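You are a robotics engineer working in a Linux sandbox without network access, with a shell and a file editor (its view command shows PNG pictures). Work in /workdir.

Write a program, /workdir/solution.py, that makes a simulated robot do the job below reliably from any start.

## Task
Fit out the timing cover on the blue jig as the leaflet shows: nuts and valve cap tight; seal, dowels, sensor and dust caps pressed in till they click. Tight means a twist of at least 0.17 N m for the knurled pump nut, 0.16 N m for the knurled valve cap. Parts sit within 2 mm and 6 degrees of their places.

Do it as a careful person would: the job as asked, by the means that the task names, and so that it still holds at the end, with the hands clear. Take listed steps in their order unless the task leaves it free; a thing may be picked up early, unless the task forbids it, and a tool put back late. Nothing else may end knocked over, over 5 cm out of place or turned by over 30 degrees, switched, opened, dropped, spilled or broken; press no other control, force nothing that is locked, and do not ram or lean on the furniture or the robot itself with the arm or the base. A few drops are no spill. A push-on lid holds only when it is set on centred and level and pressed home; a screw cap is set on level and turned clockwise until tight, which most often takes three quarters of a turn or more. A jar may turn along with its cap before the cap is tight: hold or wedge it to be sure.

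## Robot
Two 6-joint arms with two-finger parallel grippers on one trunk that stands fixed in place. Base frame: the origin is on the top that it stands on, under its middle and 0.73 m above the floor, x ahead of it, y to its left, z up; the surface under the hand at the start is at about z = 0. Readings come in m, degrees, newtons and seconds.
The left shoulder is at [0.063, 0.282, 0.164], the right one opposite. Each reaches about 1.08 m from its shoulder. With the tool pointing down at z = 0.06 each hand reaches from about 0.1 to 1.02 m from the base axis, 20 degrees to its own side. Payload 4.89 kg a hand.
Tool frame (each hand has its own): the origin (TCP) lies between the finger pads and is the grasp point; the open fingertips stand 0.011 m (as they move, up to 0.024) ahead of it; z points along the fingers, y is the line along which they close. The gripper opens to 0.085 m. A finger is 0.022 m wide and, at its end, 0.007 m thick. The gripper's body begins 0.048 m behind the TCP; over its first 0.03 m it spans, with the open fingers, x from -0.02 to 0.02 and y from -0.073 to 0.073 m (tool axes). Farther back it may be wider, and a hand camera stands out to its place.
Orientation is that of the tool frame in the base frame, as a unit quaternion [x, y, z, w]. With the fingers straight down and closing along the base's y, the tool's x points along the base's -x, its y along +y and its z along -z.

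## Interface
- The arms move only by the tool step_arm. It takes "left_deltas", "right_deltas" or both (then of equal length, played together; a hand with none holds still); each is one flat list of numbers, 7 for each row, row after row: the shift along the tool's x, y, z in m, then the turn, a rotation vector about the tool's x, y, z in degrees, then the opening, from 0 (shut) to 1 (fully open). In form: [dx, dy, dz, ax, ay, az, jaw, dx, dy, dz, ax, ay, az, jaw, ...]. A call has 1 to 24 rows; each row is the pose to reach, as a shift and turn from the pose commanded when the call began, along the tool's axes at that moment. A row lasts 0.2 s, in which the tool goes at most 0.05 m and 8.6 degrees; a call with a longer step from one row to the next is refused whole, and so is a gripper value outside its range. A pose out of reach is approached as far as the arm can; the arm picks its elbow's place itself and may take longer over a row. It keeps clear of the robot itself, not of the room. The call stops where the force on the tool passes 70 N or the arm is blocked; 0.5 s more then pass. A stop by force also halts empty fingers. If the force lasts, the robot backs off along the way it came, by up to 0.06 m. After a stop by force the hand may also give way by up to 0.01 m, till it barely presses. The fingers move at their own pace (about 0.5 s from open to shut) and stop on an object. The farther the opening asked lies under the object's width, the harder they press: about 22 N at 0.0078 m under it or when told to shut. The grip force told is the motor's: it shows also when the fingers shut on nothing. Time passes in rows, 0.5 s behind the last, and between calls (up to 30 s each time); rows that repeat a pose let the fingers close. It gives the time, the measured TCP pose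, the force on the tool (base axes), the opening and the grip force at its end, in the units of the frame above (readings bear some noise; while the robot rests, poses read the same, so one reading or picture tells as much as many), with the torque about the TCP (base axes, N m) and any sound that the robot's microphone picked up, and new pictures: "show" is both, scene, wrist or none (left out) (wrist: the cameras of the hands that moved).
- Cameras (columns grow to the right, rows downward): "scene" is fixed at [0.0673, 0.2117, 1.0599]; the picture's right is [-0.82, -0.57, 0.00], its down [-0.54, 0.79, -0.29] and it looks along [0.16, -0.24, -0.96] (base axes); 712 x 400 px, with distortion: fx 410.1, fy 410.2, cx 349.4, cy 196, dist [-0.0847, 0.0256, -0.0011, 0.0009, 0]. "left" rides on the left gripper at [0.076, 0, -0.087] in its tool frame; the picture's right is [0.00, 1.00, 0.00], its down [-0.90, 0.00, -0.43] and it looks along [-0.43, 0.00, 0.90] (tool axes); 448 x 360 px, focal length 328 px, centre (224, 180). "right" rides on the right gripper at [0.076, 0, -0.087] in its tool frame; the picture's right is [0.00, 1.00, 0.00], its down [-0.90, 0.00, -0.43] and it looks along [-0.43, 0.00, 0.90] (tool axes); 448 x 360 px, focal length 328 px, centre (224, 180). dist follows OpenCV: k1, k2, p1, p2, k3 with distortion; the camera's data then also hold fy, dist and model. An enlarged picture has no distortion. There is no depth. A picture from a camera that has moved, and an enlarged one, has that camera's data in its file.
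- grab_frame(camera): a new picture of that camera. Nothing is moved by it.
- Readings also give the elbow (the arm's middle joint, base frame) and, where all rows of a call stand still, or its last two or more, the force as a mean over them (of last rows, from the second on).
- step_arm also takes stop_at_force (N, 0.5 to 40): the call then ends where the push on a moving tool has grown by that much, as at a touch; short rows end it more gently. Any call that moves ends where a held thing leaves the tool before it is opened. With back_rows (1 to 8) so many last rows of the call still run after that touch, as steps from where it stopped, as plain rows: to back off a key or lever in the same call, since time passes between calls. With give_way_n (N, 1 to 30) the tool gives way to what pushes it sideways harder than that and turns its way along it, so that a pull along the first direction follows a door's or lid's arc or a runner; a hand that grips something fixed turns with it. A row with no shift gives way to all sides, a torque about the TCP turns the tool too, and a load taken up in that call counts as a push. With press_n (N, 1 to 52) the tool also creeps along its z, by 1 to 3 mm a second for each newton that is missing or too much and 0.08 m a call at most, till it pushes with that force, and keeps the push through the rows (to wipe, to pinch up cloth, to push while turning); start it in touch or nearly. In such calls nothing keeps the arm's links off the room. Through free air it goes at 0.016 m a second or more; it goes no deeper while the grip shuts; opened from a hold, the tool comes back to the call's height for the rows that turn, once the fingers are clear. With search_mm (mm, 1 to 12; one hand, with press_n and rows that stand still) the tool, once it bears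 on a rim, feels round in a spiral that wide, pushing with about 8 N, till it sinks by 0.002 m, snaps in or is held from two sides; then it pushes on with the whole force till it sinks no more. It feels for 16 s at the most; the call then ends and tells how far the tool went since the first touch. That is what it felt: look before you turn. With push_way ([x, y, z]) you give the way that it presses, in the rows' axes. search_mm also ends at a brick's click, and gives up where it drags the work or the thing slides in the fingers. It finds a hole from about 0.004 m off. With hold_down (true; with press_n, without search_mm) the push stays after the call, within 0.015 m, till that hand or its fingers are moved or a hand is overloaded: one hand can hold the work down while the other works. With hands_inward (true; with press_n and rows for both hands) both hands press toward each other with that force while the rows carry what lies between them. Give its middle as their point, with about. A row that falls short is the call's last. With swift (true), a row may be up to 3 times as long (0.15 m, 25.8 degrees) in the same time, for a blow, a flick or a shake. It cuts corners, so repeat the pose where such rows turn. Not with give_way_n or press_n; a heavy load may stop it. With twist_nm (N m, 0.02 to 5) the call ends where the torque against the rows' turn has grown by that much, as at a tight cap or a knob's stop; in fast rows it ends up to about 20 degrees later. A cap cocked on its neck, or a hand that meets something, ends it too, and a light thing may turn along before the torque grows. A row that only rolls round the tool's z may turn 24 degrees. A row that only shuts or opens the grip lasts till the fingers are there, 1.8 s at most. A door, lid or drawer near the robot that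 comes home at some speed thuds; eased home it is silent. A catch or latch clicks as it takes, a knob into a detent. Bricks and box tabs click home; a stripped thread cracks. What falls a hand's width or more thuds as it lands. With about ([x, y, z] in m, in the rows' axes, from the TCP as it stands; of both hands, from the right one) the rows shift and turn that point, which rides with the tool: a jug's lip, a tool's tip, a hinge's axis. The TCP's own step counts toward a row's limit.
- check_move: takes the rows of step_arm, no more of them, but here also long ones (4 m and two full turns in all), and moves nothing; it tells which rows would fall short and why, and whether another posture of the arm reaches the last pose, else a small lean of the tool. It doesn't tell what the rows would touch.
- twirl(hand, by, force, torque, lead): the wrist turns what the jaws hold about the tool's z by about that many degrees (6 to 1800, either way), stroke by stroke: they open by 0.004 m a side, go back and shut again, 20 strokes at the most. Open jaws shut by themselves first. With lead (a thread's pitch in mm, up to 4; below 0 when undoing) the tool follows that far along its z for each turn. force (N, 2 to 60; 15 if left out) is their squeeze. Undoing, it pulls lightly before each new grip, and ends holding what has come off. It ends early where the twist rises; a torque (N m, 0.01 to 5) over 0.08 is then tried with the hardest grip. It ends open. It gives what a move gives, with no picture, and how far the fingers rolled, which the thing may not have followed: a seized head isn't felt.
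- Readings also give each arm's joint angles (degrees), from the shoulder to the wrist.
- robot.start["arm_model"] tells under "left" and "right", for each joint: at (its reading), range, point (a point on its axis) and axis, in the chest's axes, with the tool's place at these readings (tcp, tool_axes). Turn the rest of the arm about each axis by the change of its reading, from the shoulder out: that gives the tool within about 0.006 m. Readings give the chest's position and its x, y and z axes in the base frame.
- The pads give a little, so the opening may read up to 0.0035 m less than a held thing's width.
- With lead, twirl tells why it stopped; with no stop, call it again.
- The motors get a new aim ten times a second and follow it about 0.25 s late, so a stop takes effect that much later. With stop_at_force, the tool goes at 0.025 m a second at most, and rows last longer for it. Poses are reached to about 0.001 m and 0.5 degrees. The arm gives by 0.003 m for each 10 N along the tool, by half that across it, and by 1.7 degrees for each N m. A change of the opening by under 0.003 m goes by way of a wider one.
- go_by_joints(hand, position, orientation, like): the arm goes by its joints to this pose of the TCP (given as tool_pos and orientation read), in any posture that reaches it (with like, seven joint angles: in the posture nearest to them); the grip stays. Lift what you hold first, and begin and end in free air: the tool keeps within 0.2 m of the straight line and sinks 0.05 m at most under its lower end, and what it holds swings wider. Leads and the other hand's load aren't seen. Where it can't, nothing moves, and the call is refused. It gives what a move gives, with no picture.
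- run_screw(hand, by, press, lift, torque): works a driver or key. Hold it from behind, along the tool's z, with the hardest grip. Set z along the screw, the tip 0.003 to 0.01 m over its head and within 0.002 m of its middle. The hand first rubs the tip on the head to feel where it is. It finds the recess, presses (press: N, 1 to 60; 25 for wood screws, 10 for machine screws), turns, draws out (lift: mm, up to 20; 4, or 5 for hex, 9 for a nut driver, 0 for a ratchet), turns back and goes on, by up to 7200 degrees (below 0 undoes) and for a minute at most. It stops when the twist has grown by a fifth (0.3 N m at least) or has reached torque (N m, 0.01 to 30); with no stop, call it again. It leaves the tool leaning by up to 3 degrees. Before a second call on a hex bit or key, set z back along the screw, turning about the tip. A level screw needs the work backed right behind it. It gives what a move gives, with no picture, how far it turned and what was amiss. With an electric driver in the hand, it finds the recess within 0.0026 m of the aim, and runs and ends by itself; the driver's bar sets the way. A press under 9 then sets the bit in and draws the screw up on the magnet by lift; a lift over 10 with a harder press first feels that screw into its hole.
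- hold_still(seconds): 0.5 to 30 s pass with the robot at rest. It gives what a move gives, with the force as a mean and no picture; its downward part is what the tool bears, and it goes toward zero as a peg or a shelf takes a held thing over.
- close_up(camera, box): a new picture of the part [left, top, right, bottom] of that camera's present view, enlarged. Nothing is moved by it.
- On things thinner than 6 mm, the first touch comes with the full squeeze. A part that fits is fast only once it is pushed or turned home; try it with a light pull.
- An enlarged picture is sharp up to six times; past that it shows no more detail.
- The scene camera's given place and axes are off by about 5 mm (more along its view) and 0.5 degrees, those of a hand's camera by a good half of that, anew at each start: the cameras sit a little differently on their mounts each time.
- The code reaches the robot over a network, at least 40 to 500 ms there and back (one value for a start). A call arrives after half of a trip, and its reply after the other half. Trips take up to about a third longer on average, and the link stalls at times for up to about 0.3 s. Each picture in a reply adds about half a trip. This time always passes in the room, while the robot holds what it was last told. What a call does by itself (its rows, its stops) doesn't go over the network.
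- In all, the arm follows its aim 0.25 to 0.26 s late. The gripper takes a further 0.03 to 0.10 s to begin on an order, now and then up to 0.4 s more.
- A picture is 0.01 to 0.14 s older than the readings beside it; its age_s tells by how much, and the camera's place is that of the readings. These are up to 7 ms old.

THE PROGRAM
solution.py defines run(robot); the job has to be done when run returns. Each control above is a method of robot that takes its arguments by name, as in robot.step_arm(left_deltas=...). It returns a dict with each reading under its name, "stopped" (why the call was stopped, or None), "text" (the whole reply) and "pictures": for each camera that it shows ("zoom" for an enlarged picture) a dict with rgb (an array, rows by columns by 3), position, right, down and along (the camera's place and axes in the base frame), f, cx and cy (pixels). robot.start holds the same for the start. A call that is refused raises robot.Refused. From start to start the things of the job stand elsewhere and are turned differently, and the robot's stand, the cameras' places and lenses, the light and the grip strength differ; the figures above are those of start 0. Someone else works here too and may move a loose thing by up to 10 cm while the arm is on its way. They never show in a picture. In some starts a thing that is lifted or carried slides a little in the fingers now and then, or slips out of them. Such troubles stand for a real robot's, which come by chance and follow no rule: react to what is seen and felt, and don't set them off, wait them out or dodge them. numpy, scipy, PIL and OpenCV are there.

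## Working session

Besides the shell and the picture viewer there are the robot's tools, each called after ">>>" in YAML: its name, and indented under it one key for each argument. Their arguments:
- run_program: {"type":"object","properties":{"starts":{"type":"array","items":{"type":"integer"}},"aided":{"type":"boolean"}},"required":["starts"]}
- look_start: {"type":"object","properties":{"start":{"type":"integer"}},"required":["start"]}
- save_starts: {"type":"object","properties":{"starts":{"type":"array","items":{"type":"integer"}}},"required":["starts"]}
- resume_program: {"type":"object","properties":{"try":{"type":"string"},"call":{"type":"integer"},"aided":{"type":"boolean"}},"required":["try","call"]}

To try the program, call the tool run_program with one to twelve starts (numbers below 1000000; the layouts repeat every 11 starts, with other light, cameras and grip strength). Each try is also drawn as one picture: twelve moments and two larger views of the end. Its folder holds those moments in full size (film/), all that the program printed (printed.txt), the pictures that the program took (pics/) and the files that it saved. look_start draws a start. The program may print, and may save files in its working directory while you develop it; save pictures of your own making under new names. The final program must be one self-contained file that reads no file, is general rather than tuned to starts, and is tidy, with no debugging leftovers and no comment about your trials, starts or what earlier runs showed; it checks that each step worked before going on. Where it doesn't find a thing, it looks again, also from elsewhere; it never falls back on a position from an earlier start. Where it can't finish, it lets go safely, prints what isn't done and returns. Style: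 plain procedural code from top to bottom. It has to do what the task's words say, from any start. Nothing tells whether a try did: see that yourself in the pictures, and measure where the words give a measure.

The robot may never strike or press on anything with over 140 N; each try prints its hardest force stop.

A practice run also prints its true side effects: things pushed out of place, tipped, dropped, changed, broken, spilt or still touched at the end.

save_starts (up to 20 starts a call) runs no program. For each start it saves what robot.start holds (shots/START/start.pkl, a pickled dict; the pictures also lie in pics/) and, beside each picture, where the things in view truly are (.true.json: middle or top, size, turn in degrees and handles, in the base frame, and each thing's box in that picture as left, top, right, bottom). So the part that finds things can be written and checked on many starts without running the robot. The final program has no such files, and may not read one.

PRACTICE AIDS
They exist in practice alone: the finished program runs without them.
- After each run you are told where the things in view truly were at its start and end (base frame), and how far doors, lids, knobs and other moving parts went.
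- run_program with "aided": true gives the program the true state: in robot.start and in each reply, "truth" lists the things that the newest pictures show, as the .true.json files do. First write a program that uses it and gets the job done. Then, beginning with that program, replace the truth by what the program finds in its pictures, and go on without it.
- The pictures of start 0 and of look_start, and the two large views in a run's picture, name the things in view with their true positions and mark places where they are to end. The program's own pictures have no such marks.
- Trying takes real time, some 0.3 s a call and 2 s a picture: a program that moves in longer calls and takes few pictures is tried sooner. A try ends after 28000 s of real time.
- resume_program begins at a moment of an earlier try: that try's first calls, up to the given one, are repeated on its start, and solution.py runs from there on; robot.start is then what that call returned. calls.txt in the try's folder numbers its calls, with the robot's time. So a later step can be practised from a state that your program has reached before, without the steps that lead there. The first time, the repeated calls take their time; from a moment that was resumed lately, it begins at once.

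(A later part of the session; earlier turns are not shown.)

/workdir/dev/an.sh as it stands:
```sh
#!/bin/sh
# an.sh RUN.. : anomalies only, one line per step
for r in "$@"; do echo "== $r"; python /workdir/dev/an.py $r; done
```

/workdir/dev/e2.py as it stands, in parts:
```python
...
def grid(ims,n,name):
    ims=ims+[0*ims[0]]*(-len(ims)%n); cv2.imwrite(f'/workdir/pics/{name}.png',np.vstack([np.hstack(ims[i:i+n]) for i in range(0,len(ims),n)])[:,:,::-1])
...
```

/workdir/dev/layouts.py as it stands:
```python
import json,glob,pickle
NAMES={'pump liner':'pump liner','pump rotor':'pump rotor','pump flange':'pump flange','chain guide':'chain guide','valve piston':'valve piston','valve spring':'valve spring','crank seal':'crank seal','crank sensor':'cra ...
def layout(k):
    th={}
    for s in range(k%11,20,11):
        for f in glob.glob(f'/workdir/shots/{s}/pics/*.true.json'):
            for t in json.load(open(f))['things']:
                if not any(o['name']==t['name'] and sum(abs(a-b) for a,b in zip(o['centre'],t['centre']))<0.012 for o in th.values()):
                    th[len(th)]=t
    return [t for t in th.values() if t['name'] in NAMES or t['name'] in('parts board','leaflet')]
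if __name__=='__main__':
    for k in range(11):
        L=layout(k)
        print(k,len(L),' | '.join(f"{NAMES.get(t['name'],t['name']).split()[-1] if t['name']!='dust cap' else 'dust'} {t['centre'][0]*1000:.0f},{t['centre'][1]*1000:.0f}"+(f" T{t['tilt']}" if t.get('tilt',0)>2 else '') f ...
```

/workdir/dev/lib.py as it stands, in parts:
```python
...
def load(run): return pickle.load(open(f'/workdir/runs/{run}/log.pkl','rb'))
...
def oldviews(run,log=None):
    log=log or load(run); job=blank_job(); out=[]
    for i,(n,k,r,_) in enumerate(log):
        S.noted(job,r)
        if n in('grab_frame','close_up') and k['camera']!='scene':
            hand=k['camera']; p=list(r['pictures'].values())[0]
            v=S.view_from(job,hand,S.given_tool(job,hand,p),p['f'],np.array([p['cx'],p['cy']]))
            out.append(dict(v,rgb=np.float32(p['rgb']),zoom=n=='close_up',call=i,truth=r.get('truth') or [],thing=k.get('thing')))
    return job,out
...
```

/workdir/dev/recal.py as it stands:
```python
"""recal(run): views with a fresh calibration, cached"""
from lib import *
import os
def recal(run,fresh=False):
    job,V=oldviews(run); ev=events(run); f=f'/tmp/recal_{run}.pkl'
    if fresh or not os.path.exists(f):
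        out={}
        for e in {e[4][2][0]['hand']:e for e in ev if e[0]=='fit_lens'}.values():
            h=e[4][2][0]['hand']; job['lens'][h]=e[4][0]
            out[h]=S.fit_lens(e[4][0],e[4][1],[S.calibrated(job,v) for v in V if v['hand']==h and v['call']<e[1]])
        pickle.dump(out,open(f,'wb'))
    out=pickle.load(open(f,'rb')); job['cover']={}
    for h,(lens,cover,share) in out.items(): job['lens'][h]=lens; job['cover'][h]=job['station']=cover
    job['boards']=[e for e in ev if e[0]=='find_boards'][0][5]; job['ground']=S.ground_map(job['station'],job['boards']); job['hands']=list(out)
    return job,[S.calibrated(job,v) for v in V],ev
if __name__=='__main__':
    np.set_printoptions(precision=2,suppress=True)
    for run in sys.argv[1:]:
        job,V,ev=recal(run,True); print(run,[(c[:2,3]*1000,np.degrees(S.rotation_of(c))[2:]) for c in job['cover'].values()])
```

>>> run_program:
  starts: [34,35,36,37,39,40,42,43,52]
  aided: true

```text
start 34: the program ran to its end; ended at 1517 s after 760 calls; force stops 0; side effects: none; picture: runs/013_start34/film.png
truly, at the start (base frame, m): pump liner middle [0.466, 0.287, 0.018], turned 171.0 degrees; pump rotor middle [0.335, 0.118, 0.037], turned -24.0 degrees; pump flange middle [0.357, 0.246, 0.024], turned -23.0 degrees; chain guide middle [0.195, 0.613, 0.019], turned -31.0 degrees; valve piston middle [0.176, 0.164, 0.021], turned 120.0 degrees; crank seal middle [0.441, 0.877, 0.03], turned 154.0 degrees; crank sensor middle [0.346, 0.967, 0.022], turned 13.0 degrees; knurled valve cap middle [0.516, 0.136, 0.013], turned -157.0 degrees; blued dowel middle [0.066, 0.675, 0.013], turned 27.0 degrees; blued dowel middle [0.081, 0.619, 0.013], turned -45.0 degrees; dust cap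 middle [0.564, 0.816, 0.011], turned 82.0 degrees; dust cap middle [0.109, 0.83, 0.011], turned 175.0 degrees; knurled pump nut middle [0.146, 0.243, 0.013], turned 14.0 degrees; knurled pump nut middle [0.408, 0.052, 0.013], turned 102.0 degrees; nylon finger pad middle [0.398, -0.09, 0.026], turned 90.0 degrees; nylon finger pad middle [0.398, -0.16, 0.026], turned 90.0 degrees
truly, at the end (base frame, m): pump rotor middle [0.349, 0.365, 0.047], turned 30.0 degrees; pump flange middle [0.358, 0.37, 0.052], turned -90.0 degrees; chain guide middle [0.349, 0.57, 0.05], turned -91.0 degrees; crank seal middle [0.349, 0.507, 0.046], turned 138.0 degrees; crank sensor middle [0.457, 0.529, 0.063], turned -26.0 degrees; knurled valve cap middle [0.219, 0.477, 0.054], turned 20.0 degrees; blued dowel middle [0.448, 0.471, 0.053], turned -64.0 degrees; blued dowel middle [0.351, 0.619, 0.053], turned -60.0 degrees; dust cap middle [0.401, 0.431, 0.053], turned 53.0 degrees; dust cap middle [0.247, 0.425, 0.053], turned -171.0 degrees; knurled pump nut middle [0.396, 0.362, 0.061], turned -114.0 degrees; knurled pump nut middle [0.319, 0.399, 0.061], turned 135.0 degrees; parts board middle [0.338, 0.8, 0.008], turned -90.0 degrees; parts board middle [0.338, -0.635, 0.008], turned -90.0 degrees
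The timing cover is fitted out.

start 35: the program ran to its end; ended at 1694 s after 905 calls; force stops 0; side effects: none; picture: runs/013_start35/film.png
truly, at the start (base frame, m): pump liner middle [0.483, -0.34, 0.022], turned -23.0 degrees; pump rotor middle [0.222, -0.238, 0.034], turned 103.0 degrees; pump flange middle [0.442, -0.56, 0.009], turned -5.0 degrees; valve piston middle [0.22, 0.009, 0.033], turned 45.0 degrees; valve spring middle [0.142, -0.152, 0.014], turned -16.0 degrees; crank seal middle [0.431, 0.086, 0.029], turned -124.0 degrees; crank sensor middle [0.083, 0.303, 0.022], turned 123.0 degrees; blued dowel middle [0.448, 0.34, 0.013], turned -88.0 degrees; blued dowel middle [0.513, 0.25, 0.013], turned -77.0 degrees; dust cap middle [0.106, 0.078, 0.011], turned 47.0 degrees; dust cap middle [0.124, -0.035, 0.011], turned -99.0 degrees; knurled pump nut middle [0.312, -0.433, 0.028], turned 178.0 degrees; knurled pump nut middle [0.368, -0.418, 0.028], turned -68.0 degrees; leaflet middle [0.637, -0.11, 0.133], turned -90.0 degrees; parts board middle [0.338, 0.2, 0.008], turned -90.0 degrees
truly, at the end (base frame, m): pump flange middle [0.357, -0.23, 0.052], turned -91.0 degrees; chain guide middle [0.349, -0.03, 0.05], turned -90.0 degrees; crank seal middle [0.349, -0.093, 0.046], turned -142.0 degrees; crank sensor middle [0.457, -0.071, 0.063], turned 68.0 degrees; knurled valve cap middle [0.219, -0.123, 0.054], turned 27.0 degrees; blued dowel middle [0.351, 0.019, 0.053], turned -129.0 degrees; blued dowel middle [0.448, -0.129, 0.053], turned -114.0 degrees; dust cap middle [0.247, -0.175, 0.054], turned 47.0 degrees; dust cap middle [0.401, -0.169, 0.053], turned -140.0 degrees; knurled pump nut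 middle [0.319, -0.201, 0.061], turned -133.0 degrees; knurled pump nut middle [0.396, -0.238, 0.061], turned -56.0 degrees; red air coupling middle [0.253, -0.77, 0.022], turned 90.0 degrees; part sensor middle [0.253, -0.725, 0.019], turned 90.0 degrees; blue air coupling middle [0.253, -0.68, 0.022], turned 90.0 degrees; centring ring middle [0.323, -0.685, 0.021], turned 90.0 degrees; nylon finger pad middle [0.398, -0.76, 0.026], turned 90.0 degrees
FAILED pump flange
The timing cover is fitted out.

start 36: the program ran to its end; ended at 1961 s after 920 calls; force stops 0; side effects: none; picture: runs/013_start36/film.png
truly, at the start (base frame, m): pump liner middle [0.382, -0.465, 0.024], turned 77.0 degrees; pump rotor middle [0.466, -0.257, 0.034], turned -5.0 degrees; pump flange middle [0.28, -0.345, 0.024], turned -63.0 degrees; chain guide middle [0.24, 0.067, 0.021], turned 8.0 degrees; valve piston middle [0.149, -0.473, 0.021], turned -127.0 degrees; valve spring middle [0.154, -0.513, 0.014], turned -126.0 degrees; crank seal middle [0.534, 0.178, 0.015], turned 131.0 degrees; knurled valve cap middle [0.555, -0.455, 0.017], turned -105.0 degrees; blued dowel middle [0.137, 0.119, 0.013], turned -22.0 degrees; blued dowel middle [0.35, 0.366, 0.013], turned 100.0 degrees; dust cap middle [0.105, -0.184, 0.011], turned 126.0 degrees; dust cap middle [0.298, 0.304, 0.011], turned -17.0 degrees; knurled pump nut middle [0.412, -0.32, 0.012], turned -180.0 degrees; knurled pump nut middle [0.399, -0.531, 0.013], turned -178.0 degrees; nylon finger pad middle [0.398, -0.69, 0.026], turned 90.0 degrees; centring ring middle [0.323, -0.685, 0.021], turned 90.0 degrees
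truly, at the end (base frame, m): valve piston middle [0.182, -0.438, 0.008], turned 0.0 degrees; crank sensor middle [0.457, -0.071, 0.063], turned 10.0 degrees; knurled valve cap middle [0.555, -0.455, 0.017], turned -105.0 degrees; blued dowel middle [0.351, 0.019, 0.053], turned -13.0 degrees; dust cap middle [0.247, -0.175, 0.053], turned 143.0 degrees; knurled pump nut middle [0.412, -0.32, 0.012], turned -180.0 degrees; red air coupling middle [0.253, -0.77, 0.022], turned 90.0 degrees; part sensor middle [0.253, -0.725, 0.019], turned 90.0 degrees; blue air coupling middle [0.253, -0.68, 0.022], turned 90.0 degrees; centring ring middle [0.323, -0.685, 0.021], turned 90.0 degrees; nylon finger pad middle [0.398, -0.76, 0.026], turned 90.0 degrees; parts board middle [0.338, -0.725, 0.008], turned -90.0 degrees; nylon finger pad middle [0.398, -0.69, 0.026], turned 90.0 degrees; gripper body middle [0.228, -0.98, 0.032], turned -90.0 degrees
FAILED pump nut
FAILED valve piston
FAILED valve spring
FAILED valve cap
The timing cover is fitted out.

start 37: the program ran to its end; ended at 2065 s after 984 calls; force stops 0; side effects: none; picture: runs/013_start37/film.png
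truly, at the start (base frame, m): pump liner middle [0.347, -0.412, 0.024], turned 9.0 degrees; pump rotor middle [0.496, -0.538, 0.022], turned -141.0 degrees; pump flange middle [0.238, -0.292, 0.021], turned 101.0 degrees; chain guide middle [0.334, 0.153, 0.022], turned 128.0 degrees; valve piston middle [0.528, -0.436, 0.021], turned 180.0 degrees; valve spring middle [0.232, -0.144, 0.031], turned 33.0 degrees; crank seal middle [0.43, 0.322, 0.015], turned -112.0 degrees; knurled valve cap middle [0.338, -0.566, 0.013], turned -19.0 degrees; blued dowel middle [0.296, 0.322, 0.013], turned -51.0 degrees; blued dowel middle [0.319, 0.372, 0.013], turned -11.0 degrees; dust cap middle [0.474, 0.103, 0.01], turned -36.0 degrees; knurled pump nut middle [0.164, -0.491, 0.013], turned 137.0 degrees; knurled pump nut middle [0.166, -0.369, 0.013], turned -126.0 degrees; leaflet middle [0.637, -0.11, 0.133], turned -90.0 degrees; parts board middle [0.338, 0.2, 0.008], turned -90.0 degrees
truly, at the end (base frame, m): pump flange middle [0.357, -0.229, 0.052], turned -89.0 degrees; valve spring middle [0.219, -0.123, 0.044], turned 35.0 degrees; crank sensor middle [0.457, -0.071, 0.063], turned 107.0 degrees; blued dowel middle [0.448, -0.129, 0.053], turned -105.0 degrees; dust cap middle [0.401, -0.169, 0.054], turned 168.0 degrees; dust cap middle [0.247, -0.175, 0.053], turned 164.0 degrees; knurled pump nut middle [0.396, -0.238, 0.061], turned 165.0 degrees; knurled pump nut middle [0.147, -0.378, 0.012], turned -38.0 degrees; red air coupling middle [0.253, -0.77, 0.022], turned 90.0 degrees; part sensor middle [0.253, -0.725, 0.019], turned 90.0 degrees; blue air coupling middle [0.253, -0.68, 0.022], turned 90.0 degrees; centring ring middle [0.323, -0.685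, 0.021], turned 90.0 degrees; nylon finger pad middle [0.398, -0.76, 0.026], turned 90.0 degrees; parts board middle [0.338, -0.725, 0.008], turned -90.0 degrees; nylon finger pad middle [0.398, -0.69, 0.026], turned 90.0 degrees; gripper body middle [0.228, -0.98, 0.032], turned -90.0 degrees
FAILED pump nut
FAILED valve cap
The timing cover is fitted out.

start 39: the program ran to its end; ended at 1612 s after 792 calls; force stops 1, the hardest at 70 N; side effects: none; picture: runs/013_start39/film.png
truly, at the start (base frame, m): pump liner middle [0.198, -0.251, 0.02], turned -142.0 degrees; pump rotor middle [0.315, -0.31, 0.037], turned 126.0 degrees; pump flange middle [0.435, -0.244, 0.024], turned -4.0 degrees; chain guide middle [0.272, 0.441, 0.007], turned -38.0 degrees; valve piston middle [0.331, -0.22, 0.021], turned -143.0 degrees; crank seal middle [0.25, 0.161, 0.027], turned -163.0 degrees; knurled valve cap middle [0.229, -0.144, 0.025], turned 91.0 degrees; blued dowel middle [0.529, 0.272, 0.013], turned 7.0 degrees; blued dowel middle [0.519, 0.236, 0.013], turned -87.0 degrees; dust cap middle [0.521, 0.337, 0.011], turned -149.0 degrees; knurled pump nut middle [0.313, -0.419, 0.013], turned -37.0 degrees; knurled pump nut middle [0.386, -0.442, 0.013], turned -63.0 degrees; leaflet middle [0.637, -0.01, 0.133], turned -90.0 degrees; parts board middle [0.338, 0.3, 0.008], turned -90.0 degrees
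truly, at the end (base frame, m): crank seal middle [0.349, 0.007, 0.046], turned -178.0 degrees; crank sensor middle [0.457, 0.029, 0.063], turned 90.0 degrees; knurled valve cap middle [0.219, -0.023, 0.054], turned 111.0 degrees; dust cap middle [0.247, -0.075, 0.053], turned 63.0 degrees; red air coupling middle [0.253, -0.67, 0.022], turned 90.0 degrees; gripper body middle [0.228, -0.88, 0.032], turned -90.0 degrees; nylon finger pad middle [0.398, -0.66, 0.026], turned 90.0 degrees; parts board middle [0.338, -0.625, 0.008], turned -90.0 degrees; centring ring middle [0.323, -0.585, 0.021], turned 90.0 degrees; nylon finger pad middle [0.398, -0.59, 0.026], turned 90.0 degrees; leaflet middle [0.587, -0.88, 0.133], turned -90.0 degrees
The timing cover is fitted out.

start 40: the program ran to its end; ended at 1555 s after 795 calls; force stops 0; side effects: none; picture: runs/013_start40/film.png
truly, at the start (base frame, m): pump liner middle [0.494, -0.131, 0.021], turned -179.0 degrees; pump rotor middle [0.462, -0.22, 0.034], turned -123.0 degrees; pump flange middle [0.313, -0.332, 0.024], turned 89.0 degrees; chain guide middle [0.476, 0.121, 0.021], turned 162.0 degrees; valve piston middle [0.36, -0.052, 0.033], turned 41.0 degrees; valve spring middle [0.496, -0.403, 0.014], turned 57.0 degrees; crank seal middle [0.281, 0.384, 0.015], turned 102.0 degrees; crank sensor middle [0.167, 0.251, 0.022], turned -47.0 degrees; knurled valve cap middle [0.177, -0.264, 0.018], turned -15.0 degrees; blued dowel middle [0.36, 0.345, 0.013], turned 10.0 degrees; blued dowel middle [0.486, 0.334, 0.013], turned -164.0 degrees; dust cap middle [0.16, 0.048, 0.011], turned -59.0 degrees; dust cap middle [0.127, -0.081, 0.011], turned -34.0 degrees; knurled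 pump nut middle [0.226, -0.479, 0.013], turned -92.0 degrees; knurled pump nut middle [0.41, -0.398, 0.028], turned -62.0 degrees; leaflet middle [0.637, -0.06, 0.133], turned -90.0 degrees
truly, at the end (base frame, m): pump flange middle [0.358, -0.18, 0.052], turned -90.0 degrees; chain guide middle [0.349, 0.02, 0.05], turned -90.0 degrees; valve piston middle [0.219, -0.073, 0.039], turned 35.0 degrees; crank seal middle [0.349, -0.043, 0.046], turned 5.0 degrees; crank sensor middle [0.457, -0.021, 0.063], turned -105.0 degrees; knurled valve cap middle [0.219, -0.073, 0.054], turned 41.0 degrees; blued dowel middle [0.448, -0.079, 0.053], turned 152.0 degrees; dust cap middle [0.247, -0.125, 0.054], turned -65.0 degrees; dust cap middle [0.401, -0.119, 0.054], turned -67.0 degrees; knurled pump nut middle [0.396, -0.188, 0.061], turned -59.0 degrees; red air coupling middle [0.253, -0.72, 0.022], turned 90.0 degrees; part sensor middle [0.253, -0.675, 0.019], turned 90.0 degrees; blue air coupling middle [0.253, -0.63, 0.022], turned 90.0 degrees; nylon finger pad middle [0.398, -0.71, 0.026], turned 90.0 degrees; centring ring middle [0.323, -0.635, 0.021], turned 90.0 degrees; parts board middle [0.338, -0.675, 0.008], turned -90.0 degrees
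The timing cover is fitted out.

start 42: the program ran to its end; ended at 2122 s after 1308 calls; force stops 0; side effects: none; picture: runs/013_start42/film.png
truly, at the start (base frame, m): pump liner middle [0.457, -0.047, 0.021], turned 23.0 degrees; pump rotor middle [0.236, -0.264, 0.022], turned -46.0 degrees; pump flange middle [0.413, -0.183, 0.024], turned 78.0 degrees; chain guide middle [0.464, 0.274, 0.02], turned 137.0 degrees; valve piston middle [0.227, 0.052, 0.038], turned 125.0 degrees; valve spring middle [0.288, -0.197, 0.029], turned 151.0 degrees; crank seal middle [0.443, 0.45, 0.03], turned 25.0 degrees; crank sensor middle [0.158, 0.261, 0.022], turned 45.0 degrees; knurled valve cap middle [0.141, -0.131, 0.013], turned 171.0 degrees; blued dowel middle [0.331, 0.502, 0.013], turned -58.0 degrees; blued dowel middle [0.107, 0.085, 0.013], turned 137.0 degrees; dust cap middle [0.093, 0.143, 0.011], turned -45.0 degrees; dust cap middle [0.134, -0.041, 0.011], turned 150.0 degrees; knurled pump nut middle [0.209, -0.007, 0.025], turned 102.0 degrees; knurled pump nut middle [0.438, -0.358, 0.013], turned 29.0 degrees; parts board middle [0.35, 0.394, 0.008], turned -92.0 degrees
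truly, at the end (base frame, m): pump rotor middle [0.349, -0.035, 0.047], turned -10.0 degrees; pump flange middle [0.357, -0.029, 0.052], turned -90.0 degrees; chain guide middle [0.349, 0.171, 0.05], turned -90.0 degrees; valve piston middle [0.228, 0.052, 0.038], turned 125.0 degrees; crank seal middle [0.349, 0.107, 0.046], turned -32.0 degrees; crank sensor middle [0.457, 0.129, 0.063], turned 22.0 degrees; knurled valve cap middle [0.219, 0.077, 0.058], turned 41.0 degrees; blued dowel middle [0.351, 0.219, 0.053], turned -116.0 degrees; blued dowel middle [0.448, 0.071, 0.053], turned 169.0 degrees; dust cap middle [0.247, 0.025, 0.053], turned -36.0 degrees; dust cap middle [0.401, 0.031, 0.053], turned 128.0 degrees; knurled pump nut middle [0.396, -0.038, 0.061], turned 66.0 degrees; knurled pump nut middle [0.319, -0.001, 0.061], turned 64.0 degrees; gripper body middle [0.228, -0.78, 0.032], turned -90.0 degrees; nylon finger pad middle [0.398, -0.56, 0.026], turned 90.0 degrees; leaflet middle [0.587, -0.78, 0.133], turned -90.0 degrees
FAILED pump flange
FAILED valve piston
FAILED valve spring
FAILED valve cap
The timing cover is fitted out.

start 43: the program ran to its end; ended at 1809 s after 900 calls; force stops 0; side effects: none; picture: runs/013_start43/film.png
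truly, at the start (base frame, m): pump liner middle [0.516, -0.48, 0.009], turned -170.0 degrees; pump rotor middle [0.501, -0.381, 0.022], turned -91.0 degrees; pump flange middle [0.327, -0.36, 0.024], turned -15.0 degrees; chain guide middle [0.154, 0.101, 0.007], turned -80.0 degrees; valve piston middle [0.492, -0.157, 0.033], turned 124.0 degrees; valve spring middle [0.262, -0.531, 0.014], turned -95.0 degrees; crank seal middle [0.284, 0.309, 0.024], turned 154.0 degrees; blued dowel middle [0.517, 0.258, 0.013], turned 104.0 degrees; dust cap middle [0.542, 0.143, 0.011], turned -117.0 degrees; knurled pump nut middle [0.248, -0.455, 0.028], turned 64.0 degrees; nylon finger pad middle [0.398, -0.69, 0.026], turned 90.0 degrees; centring ring middle [0.323, -0.685, 0.021], turned 90.0 degrees; nylon finger pad middle [0.398, -0.76, 0.026], turned 90.0 degrees; parts board middle [0.338, -0.725, 0.008], turned -90.0 degrees; blue air coupling middle [0.253, -0.68, 0.022], turned 90.0 degrees; part sensor middle [0.253, -0.725, 0.019], turned 90.0 degrees
truly, at the end (base frame, m): pump flange middle [0.357, -0.23, 0.052], turned -90.0 degrees; chain guide middle [0.349, -0.03, 0.05], turned -90.0 degrees; valve piston middle [0.219, -0.123, 0.039], turned 148.0 degrees; crank seal middle [0.349, -0.093, 0.046], turned 92.0 degrees; crank sensor middle [0.457, -0.071, 0.063], turned 86.0 degrees; knurled valve cap middle [0.219, -0.123, 0.054], turned 45.0 degrees; dust cap middle [0.247, -0.175, 0.053], turned 139.0 degrees; dust cap middle [0.401, -0.169, 0.054], turned -150.0 degrees; knurled pump nut middle [0.396, -0.238, 0.061], turned -172.0 degrees; red air coupling middle [0.253, -0.77, 0.022], turned 90.0 degrees; part sensor middle [0.253, -0.725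, 0.019], turned 90.0 degrees; blue air coupling middle [0.253, -0.68, 0.022], turned 90.0 degrees; centring ring middle [0.323, -0.685, 0.021], turned 90.0 degrees; nylon finger pad middle [0.398, -0.76, 0.026], turned 90.0 degrees; parts board middle [0.338, -0.725, 0.008], turned -90.0 degrees; nylon finger pad middle [0.398, -0.69, 0.026], turned 90.0 degrees
The timing cover is fitted out.

start 52: the program ran to its end; ended at 1676 s after 938 calls; force stops 0; side effects: none; picture: runs/013_start52/film.png
truly, at the start (base frame, m): pump liner middle [0.409, -0.44, 0.009], turned 43.0 degrees; pump rotor middle [0.448, -0.188, 0.034], turned -113.0 degrees; pump flange middle [0.288, -0.269, 0.024], turned -35.0 degrees; chain guide middle [0.157, 0.308, 0.015], turned -97.0 degrees; valve piston middle [0.496, -0.115, 0.033], turned -38.0 degrees; valve spring middle [0.515, -0.356, 0.014], turned -91.0 degrees; crank seal middle [0.412, 0.259, 0.03], turned 165.0 degrees; crank sensor middle [0.196, 0.472, 0.022], turned -34.0 degrees; knurled valve cap middle [0.161, -0.264, 0.013], turned -152.0 degrees; blued dowel middle [0.506, 0.271, 0.013], turned 51.0 degrees; blued dowel middle [0.28, 0.209, 0.013], turned -27.0 degrees; dust cap middle [0.249, 0.426, 0.011], turned -150.0 degrees; dust cap middle [0.151, 0.102, 0.011], turned 119.0 degrees; knurled pump nut middle [0.311, -0.434, 0.013], turned 46.0 degrees; knurled pump nut middle [0.213, -0.168, 0.025], turned -3.0 degrees; leaflet middle [0.637, -0.01, 0.133], turned -90.0 degrees
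truly, at the end (base frame, m): pump flange middle [0.357, -0.13, 0.052], turned -91.0 degrees; chain guide middle [0.349, 0.071, 0.05], turned -90.0 degrees; crank seal middle [0.349, 0.007, 0.046], turned 132.0 degrees; crank sensor middle [0.457, 0.029, 0.063], turned -152.0 degrees; knurled valve cap middle [0.219, -0.023, 0.054], turned 35.0 degrees; blued dowel middle [0.448, -0.029, 0.053], turned 16.0 degrees; dust cap middle [0.401, -0.069, 0.053], turned 96.0 degrees; dust cap middle [0.247, -0.075, 0.054], turned 109.0 degrees; knurled pump nut middle [0.396, -0.138, 0.061], turned -40.0 degrees; gripper body middle [0.228, -0.88, 0.032], turned -90.0 degrees; nylon finger pad middle [0.398, -0.66, 0.026], turned 90.0 degrees; parts board middle [0.338, -0.625, 0.008], turned -90.0 degrees; centring ring middle [0.323, -0.585, 0.021], turned 90.0 degrees; nylon finger pad middle [0.398, -0.59, 0.026], turned 90.0 degrees; leaflet middle [0.587, -0.88, 0.133], turned -90.0 degrees
FAILED chain guide
The timing cover is fitted out.
```

```bash
cd /workdir && dev/an.sh $(cd runs; ls -d 013_*) | cut -c1-2200
```

```text
== 013_start34
survey spot16 | GUIDE@129 .*3 S | LINER@160 i0.70T18 .*3 | ROTOR@193 i0.58T0 . | FLANGE@223 .*3 | NUT@257 chk*4 i0.81T180 benchL135c64 put i0.75T90 planL45c41 . | PISTON@457 i0.60T0 .*3 S | CAP@522 planL-15c26 .
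== 013_start35
survey spot15 | SEAL@117 .*10 S | LINER@194 i0.73T32 . | FLANGE@254 pick_upFAIL@266 inspNone spot1 check_holdFAIL@296 installFAIL@296 put spot0 spot6 spot11 inspNone fit_stepFAIL@433 | PISTON@609 .*3 S | CAP@674 chk*8 planR-30c31 . | SENSOR@808 planL-30c29 . S top-1.1 | CAP@870 . top1.0
== 013_start36
survey spot14 | GUIDE@148 .*3 S | NUT@356 spot8 fit_stepFAIL@432 | PISTON@432 chk planR-30c35 chk*8 pick_upFAIL@461 planR-30c37 pick_upFAIL@480 planR-30c37 pick_upFAIL@499 planR-30c37 pick_upFAIL@518 planR-30c37 pick_upFAIL@537 planR-30c37 pick_upFAIL@556 planR-30c37 pick_upFAIL@575 planR-30c37 pick_upFAIL@594 planR-30c37 pick_upFAIL@613 planR-30c37 pick_upFAIL@632 fit_stepFAIL@632 | SPRING@632 chk*4 planR30c28 . top-3.8 installFAIL@666 inspNone spot7 fit_stepFAIL@756 | CAP@756 i0.79T87 NOPLAN fit_stepFAIL@764
== 013_start37
survey spot15 | SEAL@111 .*10 S | LINER@189 .*3 S | FLANGE@255 .*2 top-1.0 | NUT@285 planR-30c28 . | NUT@389 planR-30c30 pick_upFAIL@407 chk*4 <the arm was blocked (arm near the robot'>@413 chk*8 i0.71T90 NOPLAN fit_stepFAIL@431 | PISTON@431 i0.60T0 benchR15c41 put .*3 S | CAP@517 i0.91T180 benchR-135c58 put i0.86T88 benchR45c39 put .*3 S . S set_inFAIL@584 installFAIL@585 put .*3 S . S set_inFAIL@620 installFAIL@621 put .*3 S . S set_inFAIL@654 installFAIL@655 put .*3 S . S set_inFAIL@688 installFAIL@689 put installFAIL@711 put .*3 S . S set_inFAIL@744 installFAIL@745 put .*3 S . S set_inFAIL@778 installFAIL@779 put installFAIL@801 put fit_stepFAIL@807 | SENSOR@867 planL-15c25 . | CAP@897 benchR-30c39 put . | CAP@951 i0.76T67 planL-15c28 . S
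== 013_start39
survey spot15 | LINER@183 i0.62T27 . | NUT@374 . <the force on the tool passed its limit a>@450 TORQUE 0.28[65.0] 0.21 0.25 0.28[62.0] 0.31 0.20 0.26[61.0] 0.20 0.19 0.14[60.0] 0.15 0.17 0.14[60.0] 0.13 0.08 -0.02[60.0] -0.06 0.26 0.15[56.0] 0.41 0.34 0.29[49.0] 0.27 0.32 | PISTON@486 i0.58T0 .*3 | CAP@547 .*3 TORQUE 0.22[116.0] 0.27 0.29 0.21[112.0] 0.25 0.40 0.57[110.0] 0.59 0.64 0.59[110.0] 0.74 0.55 0.43[110.0] 0.41 0.29 0.24[110.0] 0.43 0.57 0.68[110.0] 0.64 0.44 0.60[110.0] 0.60 0.55 | SENSOR@697 planR-15c25 . S | CAP@730 . top1.1
== 013_start40
survey spot15 | SEAL@116 benchR0c0 put .*8 | CAP@565 i0.82T23 planL-15c29 planL-15c30 chk*8 .
== 013_start42
survey spot15 | GUIDE@141 check_holdFAIL@159 installFAIL@159 put .*3 S | FLANGE@256 check_holdFAIL@278 installFAIL@278 put spot2 spot7 chk*8 spot10 inspNone fit_stepFAIL@441 | PISTON@617 spot8 inspNone fit_stepFAIL@711 | SPRING@711 . top-3.7 installFAIL@743 inspNone spot7 fit_stepFAIL@835 | CAP@835 inspNone .*3 S screw_homeFAIL@877 top4.6 installFAIL@887 benchL0c0 pick_upFAIL@904 pick_upFAIL@917 benchL0c0 pick_upFAIL@932 pick_upFAIL@947 benchL0c0 pick_upFAIL@960 pick_upFAIL@978 benchL0c0 pick_upFAIL@991 pick_upFAIL@1006 benchL0c0 pick_upFAIL@1019 pick_upFAIL@1034 benchL0c0 pick_upFAIL@1047 pick_upFAIL@1062 benchL0c0 pick_upFAIL@1075 pick_upFAIL@1090 benchL0c0 pick_upFAIL@1103 pick_upFAIL@1118 benchL0c0 pick_upFAIL@1131 pick_upFAIL@1146 fit_stepFAIL@1146 | SENSOR@1206 chk . S
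== 013_start43
survey spot14 | SEAL@113 inspNone spot1 . | LINER@181 .*3 S . S set_inFAIL@214 installFAIL@215 put . | ROTOR@250 spot12 . | PISTON@572 inspNone spot0 spot2 .*2 | CAP@688 i0.84T31 .
== 013_start52
survey spot15 | SEAL@116 .*10 S | GUIDE@166 i0.83T12 planL-45c41 check_holdFAIL@185 installFAIL@185 put spot1 inspNone spot7 inspNone spot14 fit_stepFAIL@347 | NUT@437 .*2 TORQUE 0.11[-21.0] 0.23 0.20 0.22[-25.0] 0.23 0.26 0.32[-29.0] 0.28 0.28 0.41[-32.0] 0.32 0.29 0.45[-38.0] 0.43 0.41 0.39[-40.0] 0.27 0.28 0.19[-40.0] 0.17 0.05 0.02[-40.0] 0.00 0.32 | PISTON@637 i0.61T0 .*3 S | CAP@698 . TORQUE 0.26[36.0] 0.27 0.70 0.72[35.0] 0.76 0.78 0.69[35.0] 0.66 0.57 0.59[35.0] 0.55 0.51 0.37[35.0] 0.38 0.49 0.58[35.0] 0.77 0.74 0.60[35.0] 0.75 0.68 0.64[35.0] 0.49 0.39 | SENSOR@847 planL-30c29 . S | CAP@907 . top1.0
```

```bash
cd /workdir && grep -h -B1 "check_hold.*False" runs/01[23]_*/trace.txt | grep " hold"; echo; grep -E "^\[(44[6-9]|45[0-5]) " runs/013_start39/trace.txt | cut -c1-330; echo; grep -E "^\[(44[0-9]|45[0-9]|46[01]|62[0-9]|63[0-2]) " runs/013_start36/trace.txt | grep -v check: | cut -c1-250; echo;  grep -E "^\[(39[0-9]|40[0-9]|41[0-9]|43[01]) " runs/013_start37/trace.txt | grep -v check: | cut -c1-300
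```

```text
[258 416s] hold 0.5177 [-0.1, 1.9, 0.0] [-0.2, 2.0, 7.7]
[296 441s] hold 0.8500 [-0.2, -0.1, -0.2] [0.0, -5.4, 2.4]
[159 227s] hold 0.8415 [2.5, -0.2, 0.0] [0.0, 0.6, 0.3]
[278 437s] hold 0.8680 [0.6, -0.1, 0.5] [0.1, -9.8, 3.0]
[185 283s] hold 0.6917 [0.8, 0.1, -0.2] [0.0, -1.8, 5.3]

[447 940s]    step_arm {'twist_nm': 0.25} [319.1, -101.7, 82.9] F [2.7, -1.5, -0.3] Tz 0.0000 w 0.0250 
[450 948s]    step_arm {} [319.0, -101.0, 84.2] F [0.7, 0.3, 0.8] Tz 0.0000 w 0.0229 stops so far: 1, the hardest at 70 N | stopped in row 1 (right hand): the force on the tool passed its limit at 70 N (the readings are from after the stop); the commanded pose is now the measured one
[451 951s]    step_arm {'twist_nm': 0.25} [319.1, -101.1, 84.1] F [-1.8, -0.1, 1.1] Tz -0.1300 w 0.0229 stops so far: 1, the hardest at 70 N | stopped in row 11 (right hand): the torque grew by the amount asked; the commanded pose is now the measured one
[452 953s]    step_arm {} [319.1, -101.1, 84.0] F [-0.6, -0.1, -0.4] Tz -0.0200 w 0.0396 stops so far: 1, the hardest at 70 N
[453 956s]    step_arm {} [319.1, -101.1, 83.7] F [-0.3, -0.2, 0.3] Tz 0.0200 w 0.0396 stops so far: 1, the hardest at 70 N
[454 957s]    step_arm {} [319.0, -101.0, 83.9] F [-1.2, 1.1, 1.3] Tz 0.0100 w 0.0246 stops so far: 1, the hardest at 70 N
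[455 959s]    step_arm {'twist_nm': 0.25} [319.0, -101.1, 83.8] F [-0.6, 0.0, 0.9] Tz 0.0200 w 0.0246 stops so far: 1, the hardest at 70 N | stopped in row 3 (right hand): the torque grew by the amount asked; the commanded pose is now the measured one
[455 959s] screw_home right pump nut {} -> True (from 395, cpu 0.3)

[444 863s] inspect <valve piston 0.71 [148.9, -472.9, 21.0] T0.0> -> <valve piston 0.62 [149.0, -473.1, 21.0] T0.0> (from 433, cpu 2.9)
[444 863s] plans_for <valve piston 0.62 [149.0, -473.1, 21.0] T0.0> [-130, -30, 18.3000] -> [<plan right pitch-30 grip13.6 cost35.5 put13.6 drop0.008 stroke0> ..692] (from 445, cpu 35.1)
[455 900s]    step_arm {'stop_at_force': 4} [175.4, -500.5, 92.0] F [0.0, 1.0, -0.6] Tz -0.0400 w 0.0224 
[457 904s]    step_arm {'stop_at_force': 4} [159.2, -483.6, 53.1] F [-0.2, 0.1, -0.8] Tz 0.0000 w 0.0224 
[459 907s]    step_arm {'stop_at_force': 12} [158.8, -483.2, 56.4] F [-0.8, 0.6, 0.0] Tz -0.0100 w 0.0085 right hand out of reach, approached as far as the arm can: row 2 (row 2: the arm would meet the robot's body; short by 0.005 m and 0.0 degrees)
[461 911s]    step_arm {'stop_at_force': 12} [168.0, -492.2, 96.9] F [0.6, 0.5, -0.4] Tz 0.0100 w 0.0220 
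[461 911s] pick_up <valve piston 0.62 [149.0, -473.1, 21.0] T0.0> <plan right pitch-30 grip14.7 cost36.7 put13.8 drop0.007 stroke0> -> False (from 456, cpu 0.1)
[622 1393s] inspect <valve piston 0.66 [151.4, -470.5, 21.0] T0.0> -> <valve piston 0.66 [153.5, -468.8, 21.0] T0.0> (from 614, cpu 1.9)
[622 1393s] plans_for <valve piston 0.66 [153.5, -468.8, 21.0] T0.0> [-130, -30, 18.3000] -> [<plan right pitch-30 grip14.7 cost37.2 put13.7 drop0.007 stroke0> ..772] (from 623, cpu 23.2)
[626 1424s]    step_arm {'stop_at_force': 4} [182.2, -493.9, 92.4] F [0.9, -0.5, 0.8] Tz -0.0400 w 0.0221 
[628 1428s]    step_arm {'stop_at_force': 4} [164.7, -479.1, 52.9] F [-0.1, 0.2, 1.0] Tz 0.0200 w 0.0221 
[630 1432s]    step_arm {'stop_at_force': 12} [164.8, -478.7, 65.3] F [-0.6, 0.2, -0.7] Tz -0.0100 w 0.0086 right hand out of reach, approached as far as the arm can: row 4 (row 4: the arm would meet the robot's body; short by 0.004 m and 0.0 degrees
[632 1436s]    step_arm {'stop_at_force': 12} [174.3, -486.7, 97.1] F [0.5, -0.4, -0.1] Tz 0.0100 w 0.0221 
[632 1436s] pick_up <valve piston 0.66 [153.5, -468.8, 21.0] T0.0> <plan right pitch-30 grip14.7 cost37.2 put13.7 drop0.007 stroke0> -> False (from 627, cpu 0.1)
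[632 1436s] fit_step valve piston [-130, -30, 18.3000] -> False (from 433, cpu 335.8)
[632 1436s] >> fit_step valve spring [-130, -30, 30.4000]

[398 773s] inspect <pump nut 0.64 [166.1, -368.7, 13.1] T0.0> -> <pump nut 0.75 [166.0, -368.9, 13.1] T0.0> (from 390, cpu 2.1)
[398 773s] plans_for <pump nut 0.75 [166.0, -368.9, 13.1] T0.0> [-30, -108, 48.3000] -> [<plan right pitch-30 grip12.0 cost30.3 put15.1 drop0.0 stroke130> ..525] (from 399, cpu 24.7)
[401 802s]    step_arm {'stop_at_force': 4} [193.9, -355.8, 73.3] F [-0.4, 0.6, 0.0] Tz 0.0300 w 0.0396 
[403 806s]    step_arm {'stop_at_force': 4} [173.7, -365.6, 34.1] F [0.3, 0.1, -0.9] Tz 0.0100 w 0.0396 
[405 811s]    step_arm {'stop_at_force': 12} [172.3, -365.7, 87.3] F [-0.1, 0.8, -1.7] Tz -0.0100 w 0.0232 right hand out of reach, approached as far as the arm can: row 8 (row 8: the arm would meet the robot's body; short by 0.017 m and 0.0 degrees)
[407 814s]    step_arm {'stop_at_force': 12} [183.9, -359.3, 113.7] F [0.7, 0.1, 0.5] Tz -0.0300 w 0.0398 
[407 814s] pick_up <pump nut 0.75 [166.0, -368.9, 13.1] T0.0> <plan right pitch-30 grip12.0 cost30.3 put15.1 drop0.0 stroke130> -> False (from 402, cpu 0.1)
[413 817s]    step_arm {} [186.8, -357.9, 110.4] F [-0.5, 0.3, -0.9] Tz 0.0100 w 0.0851 stops so far: 1 | stopped in row 2 (right hand): the arm was blocked (arm near the robot's body); the commanded pose is now the measured one
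[419 820s]    step_arm {} [193.9, -321.1, 90.4] F [-0.6, -0.2, 0.2] Tz 0.0300 w 0.0851 stops so far: 1
[430 829s]    step_arm {} [209.7, -384.5, 95.8] F [-0.5, 0.1, 1.2] Tz -0.0100 w 0.0851 stops so far: 1
[431 829s] inspect <pump nut 0.75 [166.0, -368.9, 13.1] T0.0> -> <pump nut 0.71 [147.5, -377.8, 12.0] T89.5> (from 408, cpu 4.0)
[431 829s] plans_for <pump nut 0.71 [147.5, -377.8, 12.0] T89.5> [-30, -108, 48.3000] -> [] (from 432, cpu 10.7)
[431 829s] fit_step pump nut [-30, -108, 48.3000] -> False (from 390, cpu 41.8)
[431 829s] >> fit_step valve piston [-130, -30, 18.3000]
```

```bash
cd /workdir/dev && cat show.py; cat > pic.py <<'E'
"""pic.py RUN:a-b ... : pictures taken in those calls -> pics/a.png"""
from lib import *
from e2 import grid
ims=[]; logs={}
for spec in sys.argv[1:]:
    run,rng=spec.split(':'); a,b=map(int,(rng.split('-')*2)[:2]); run=run.replace('_','_start') if 'start' not in run else run
    if run not in logs: logs={run:load(run)}
    for i in range(a,b+1):
        for p in (logs[run][i][2].get('pictures') or {}).values():
            im=cv2.resize(np.uint8(p['rgb']),(300,241),interpolation=cv2.INTER_AREA); cv2.putText(im,f'{run[9:]}:{i}',(3,14),0,.45,(255,255,0),1); ims.append(im)
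grid(ims,min(5,len(ims)),'a')
E
python pic.py 013_35:296 013_42:159 013_42:278 013_52:185 012_41:258 013_36:433-461 013_37:400-431 013_37:517-580
```

```text
"""show.py RUN a b : readings of calls a..b"""
from lib import *
np.set_printoptions(precision=1,suppress=True,linewidth=200)
log=load(sys.argv[1]); job=blank_job()
for i in range(int(sys.argv[2]),min(int(sys.argv[3])+1,len(log))):
    n,k,r,_=log[i]; S.noted(job,r)
    h=k.get('hand') or k.get('camera') or ('left' if 'left_deltas' in k else 'right')
    if 't' not in r:
        if n!='check_move': print(i,n)
        continue
    extra=[l for l in r['text'].split('\n') if not l.startswith(('t:','left_','right_','chest'))]
    T=job['felt'][h]
    print(i,'%.0f'%r['t'],{a:b for a,b in k.items() if 'deltas' not in a and a not in('hand','push_way','about','swift')} or '',T[:3,3]*1000,'F',np.array(r[h+'_contact_force']),'T',r[h+'_torque'],'w%.1f'%(1000*r[h+'_gripper_width']),'j6 %.0f'%r[h+'_joint angles'][6],' | '.join(extra).replace("the force on the tool changed by as much as was asked; the commanded pose now lies on the row's line, as far along as the tool got",'touch')[:400])
```

View /workdir/pics/a.png

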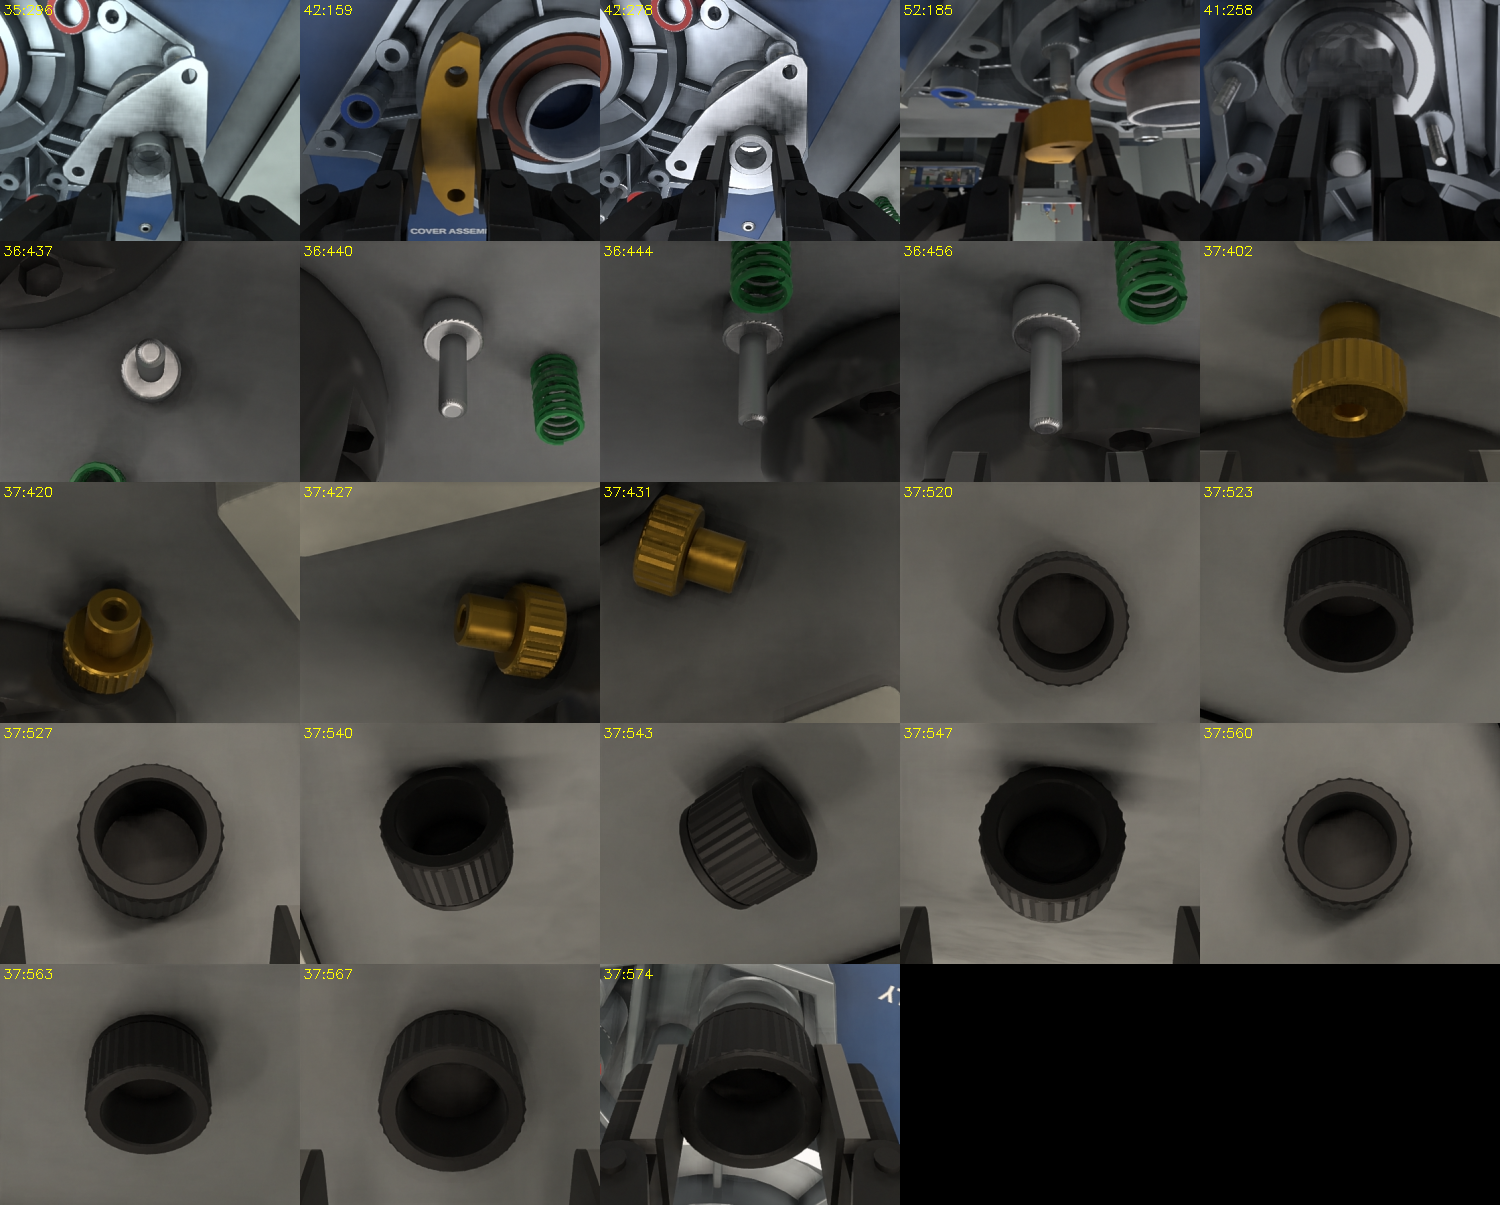

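```bash
cd /workdir/dev && python show.py 013_start42 862 879 | cut -c1-260; python show.py 013_start39 446 451 | cut -c1-120; grep -E "spot_parts|inspect" ../runs/013_start42/trace.txt | grep -E "^\[(6[1-9]|7[01])" | cut -c1-700; grep -E "spot_parts" ../runs/013_start36/trace.txt | head -2 | grep -oE "<pump nut[^>]*>|cpu.*"; cat s1.py
```

```text
862 1461 {'stop_at_force': 12} [ 140.5 -133.   103.4] F [-0.5 -0.8 -0.2] T [0.0, -0.01, 0.01] w35.6 j6 30 right joints allow a turn about the tool's z of: [140.0, -200.0]
864 1463  [220.3  77.  101.4] F [ 0.5 -0.3  0.4] T [0.0, 0.02, -0.03] w35.6 j6 17 right joints allow a turn about the tool's z of: [150.0, -190.0]
865 1465 {'stop_at_force': 4} [219.9  77.2  89.6] F [0.3 0.5 0.6] T [0.0, 0.0, 0.01] w35.6 j6 17 right joints allow a turn about the tool's z of: [150.0, -190.0]
866 close_up
867 1466 {'stop_at_force': 3} [218.   76.3  85.4] F [-0.5  1.2 -1. ] T [-0.01, -0.01, 0.0] w35.6 j6 18 right joints allow a turn about the tool's z of: [150.0, -190.0]
868 1468 {'stop_at_force': 3} [218.9  76.4  82. ] F [ 0.1 -0.1 -0.5] T [-0.02, 0.02, 0.01] w35.6 j6 18 right joints allow a turn about the tool's z of: [150.0, -190.0] | stopped in row 7 (right hand): touch
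869 1470 {'stop_at_force': 10} [218.7  76.3  85.4] F [ 0.  -0.3  0.3] T [0.02, 0.02, 0.02] w35.6 j6 18 right joints allow a turn about the tool's z of: [150.0, -190.0]
870 1472 {'stop_at_force': 3} [218.2  76.9  82.1] F [ 0.  -0.3  0.2] T [0.0, -0.01, -0.03] w35.6 j6 18 right joints allow a turn about the tool's z of: [150.0, -190.0] | stopped in row 5 (right hand): touch
871 1473 {'stop_at_force': 10} [217.8  75.   85.8] F [-0.3  0.5  0.1] T [0.02, -0.01, -0.03] w35.6 j6 18 right joints allow a turn about the tool's z of: [150.0, -190.0]
872 1475 {'stop_at_force': 3} [217.5  76.   82.3] F [-0.8  0.5  0.6] T [0.05, -0.03, -0.01] w35.6 j6 18 right joints allow a turn about the tool's z of: [150.0, -190.0] | stopped in row 6 (right hand): touch
873 1492 {'press_n': 10, 'search_mm': 3} [218.1  76.4  78. ] F [-0.6 -1.8  7.6] T [-0.05, 0.13, 0.01] w35.6 j6 17 right joints allow a turn about the tool's z of: [150.0, -190.0] | the right tool went since the first touch: [0.0006, 0.0003, -0.0043]
874 1496 {'twist_nm': 0.25} [219.2  78.1  77.1] F [1.5 8.2 4.5] T [0.11, 0.07, 0.0] w35.6 j6 168 right joints allow a turn about the tool's z of: [0.0, -340.0]
875 1498  [219.2  78.1  77.1] F [ 0.5  0.3 -0.3] T [-0.02, 0.04, -0.02] w50.0 j6 168 right joints allow a turn about the tool's z of: [0.0, -340.0]
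876 1503  [218.4  75.1  75.1] F [ 0.1 -0.4  0.6] T [-0.01, 0.02, 0.0] w50.0 j6 18 right joints allow a turn about the tool's z of: [150.0, -190.0]
877 1509  [218.8  73.9  75.4] F [ 0.9 -2.2  0. ] T [-0.19, -0.14, -0.05] w40.7 j6 18 right joints allow a turn about the tool's z of: [150.0, -190.0]
878 1510  [218.2  74.7  75.6] F [-0.2 -0.5 -0.4] T [-0.02, -0.02, 0.01] w50.3 j6 18 right joints allow a turn about the tool's z of: [150.0, -190.0]
879 1512 {'stop_at_force': 12} [217.3  75.  104.4] F [ 0.2 -0.1 -0.1] T [-0.03, -0.01, 0.01] w50.3 j6 18 right joints allow a turn about the tool's z of: [150.0, -190.0]
446 936  [ 319.1 -100.4   83.5] F [ 0.5 -0.6  0.4] T [-0.02, 0.01, -0.02] w25.0 j6 -48 right joints allow a turn about t
447 940 {'twist_nm': 0.25} [ 319.1 -101.7   82.9] F [ 2.7 -1.5 -0.3] T [-0.03, 0.01, 0.0] w25.0 j6 102 right joints allo
448 942  [ 318.3 -101.2   83.7] F [ 0.3 -0.8 -0.2] T [0.04, 0.01, -0.03] w39.6 j6 102 right joints allow a turn about th
449 947  [ 319.3 -101.3   84.2] F [ 0.6 -1.  -0.6] T [0.0, -0.04, 0.0] w39.6 j6 -48 right joints allow a turn about the 
450 948  [ 319.  -101.    84.2] F [0.7 0.3 0.8] T [-0.02, 0.01, 0.0] w22.9 j6 -48 right joints allow a turn about the to
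451 951 {'twist_nm': 0.25} [ 319.1 -101.1   84.1] F [-1.8 -0.1  1.1] T [-0.07, -0.03, -0.13] w22.9 j6 30 right joints al
[702 1212s] spot_parts -> [<valve spring 0.90 [287.9, -196.6, 29.0] T0.0>, <dust cap 0.86 [133.8, -40.6, 11.2] T0.0>, <dust cap 0.76 [92.8, 143.1, 11.2] T0.0>, <dowel 0.76 [106.4, 85.2, 12.9] T0.0>, <dowel 0.58 [331.2, 501.8, 13.0] T0.0>, <valve piston 0.62 [227.2, 52.3, 36.8] T0.0>, <crank sensor 0.79 [157.8, 261.0, 21.5] T0.0>, <valve cap 1.07 [140.7, -131.2, 12.5] T0.0>] (from 703, cpu 155.6)
[711 1251s] inspect <valve piston 0.62 [227.2, 52.3, 36.8] T0.0> -> None (from 703, cpu 2.9)
<pump nut 0.72 [399.1, -531.1, 12.8] T0.0>
cpu 46.7)
cpu 26.0)
"""survey regression"""
from recal import *
for s in sys.argv[1:]:
    run=s if 'start' in s else f'007_start{s}'; job,V,ev=recal(run); e=[e for e in ev if e[0]=='spot_parts'][0]
    job.update(fitted=[],loose=[]); S.chart(job); first=[e for e in ev if e[0]=='find_jig'][0][2]
    views=[v for v in V if first<=v['call']<e[1]]; t=time.time()
    found=S.spot_parts([n for n,*_ in S.STEPS],views,job['fixed'],S.bench_points(job),[],[])
    print(run,'layout',int(run.split('start')[1])%11,len(views),'views',f'{time.time()-t:.0f}s'); report(found,truth_of(load(run),e[1])); sys.stdout.flush()
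    pickle.dump(dict({k:job[k] for k in('station','boards','cover','hands')},loose=found),open(f'/workdir/dev/survey_{run}.pkl','wb'))
```

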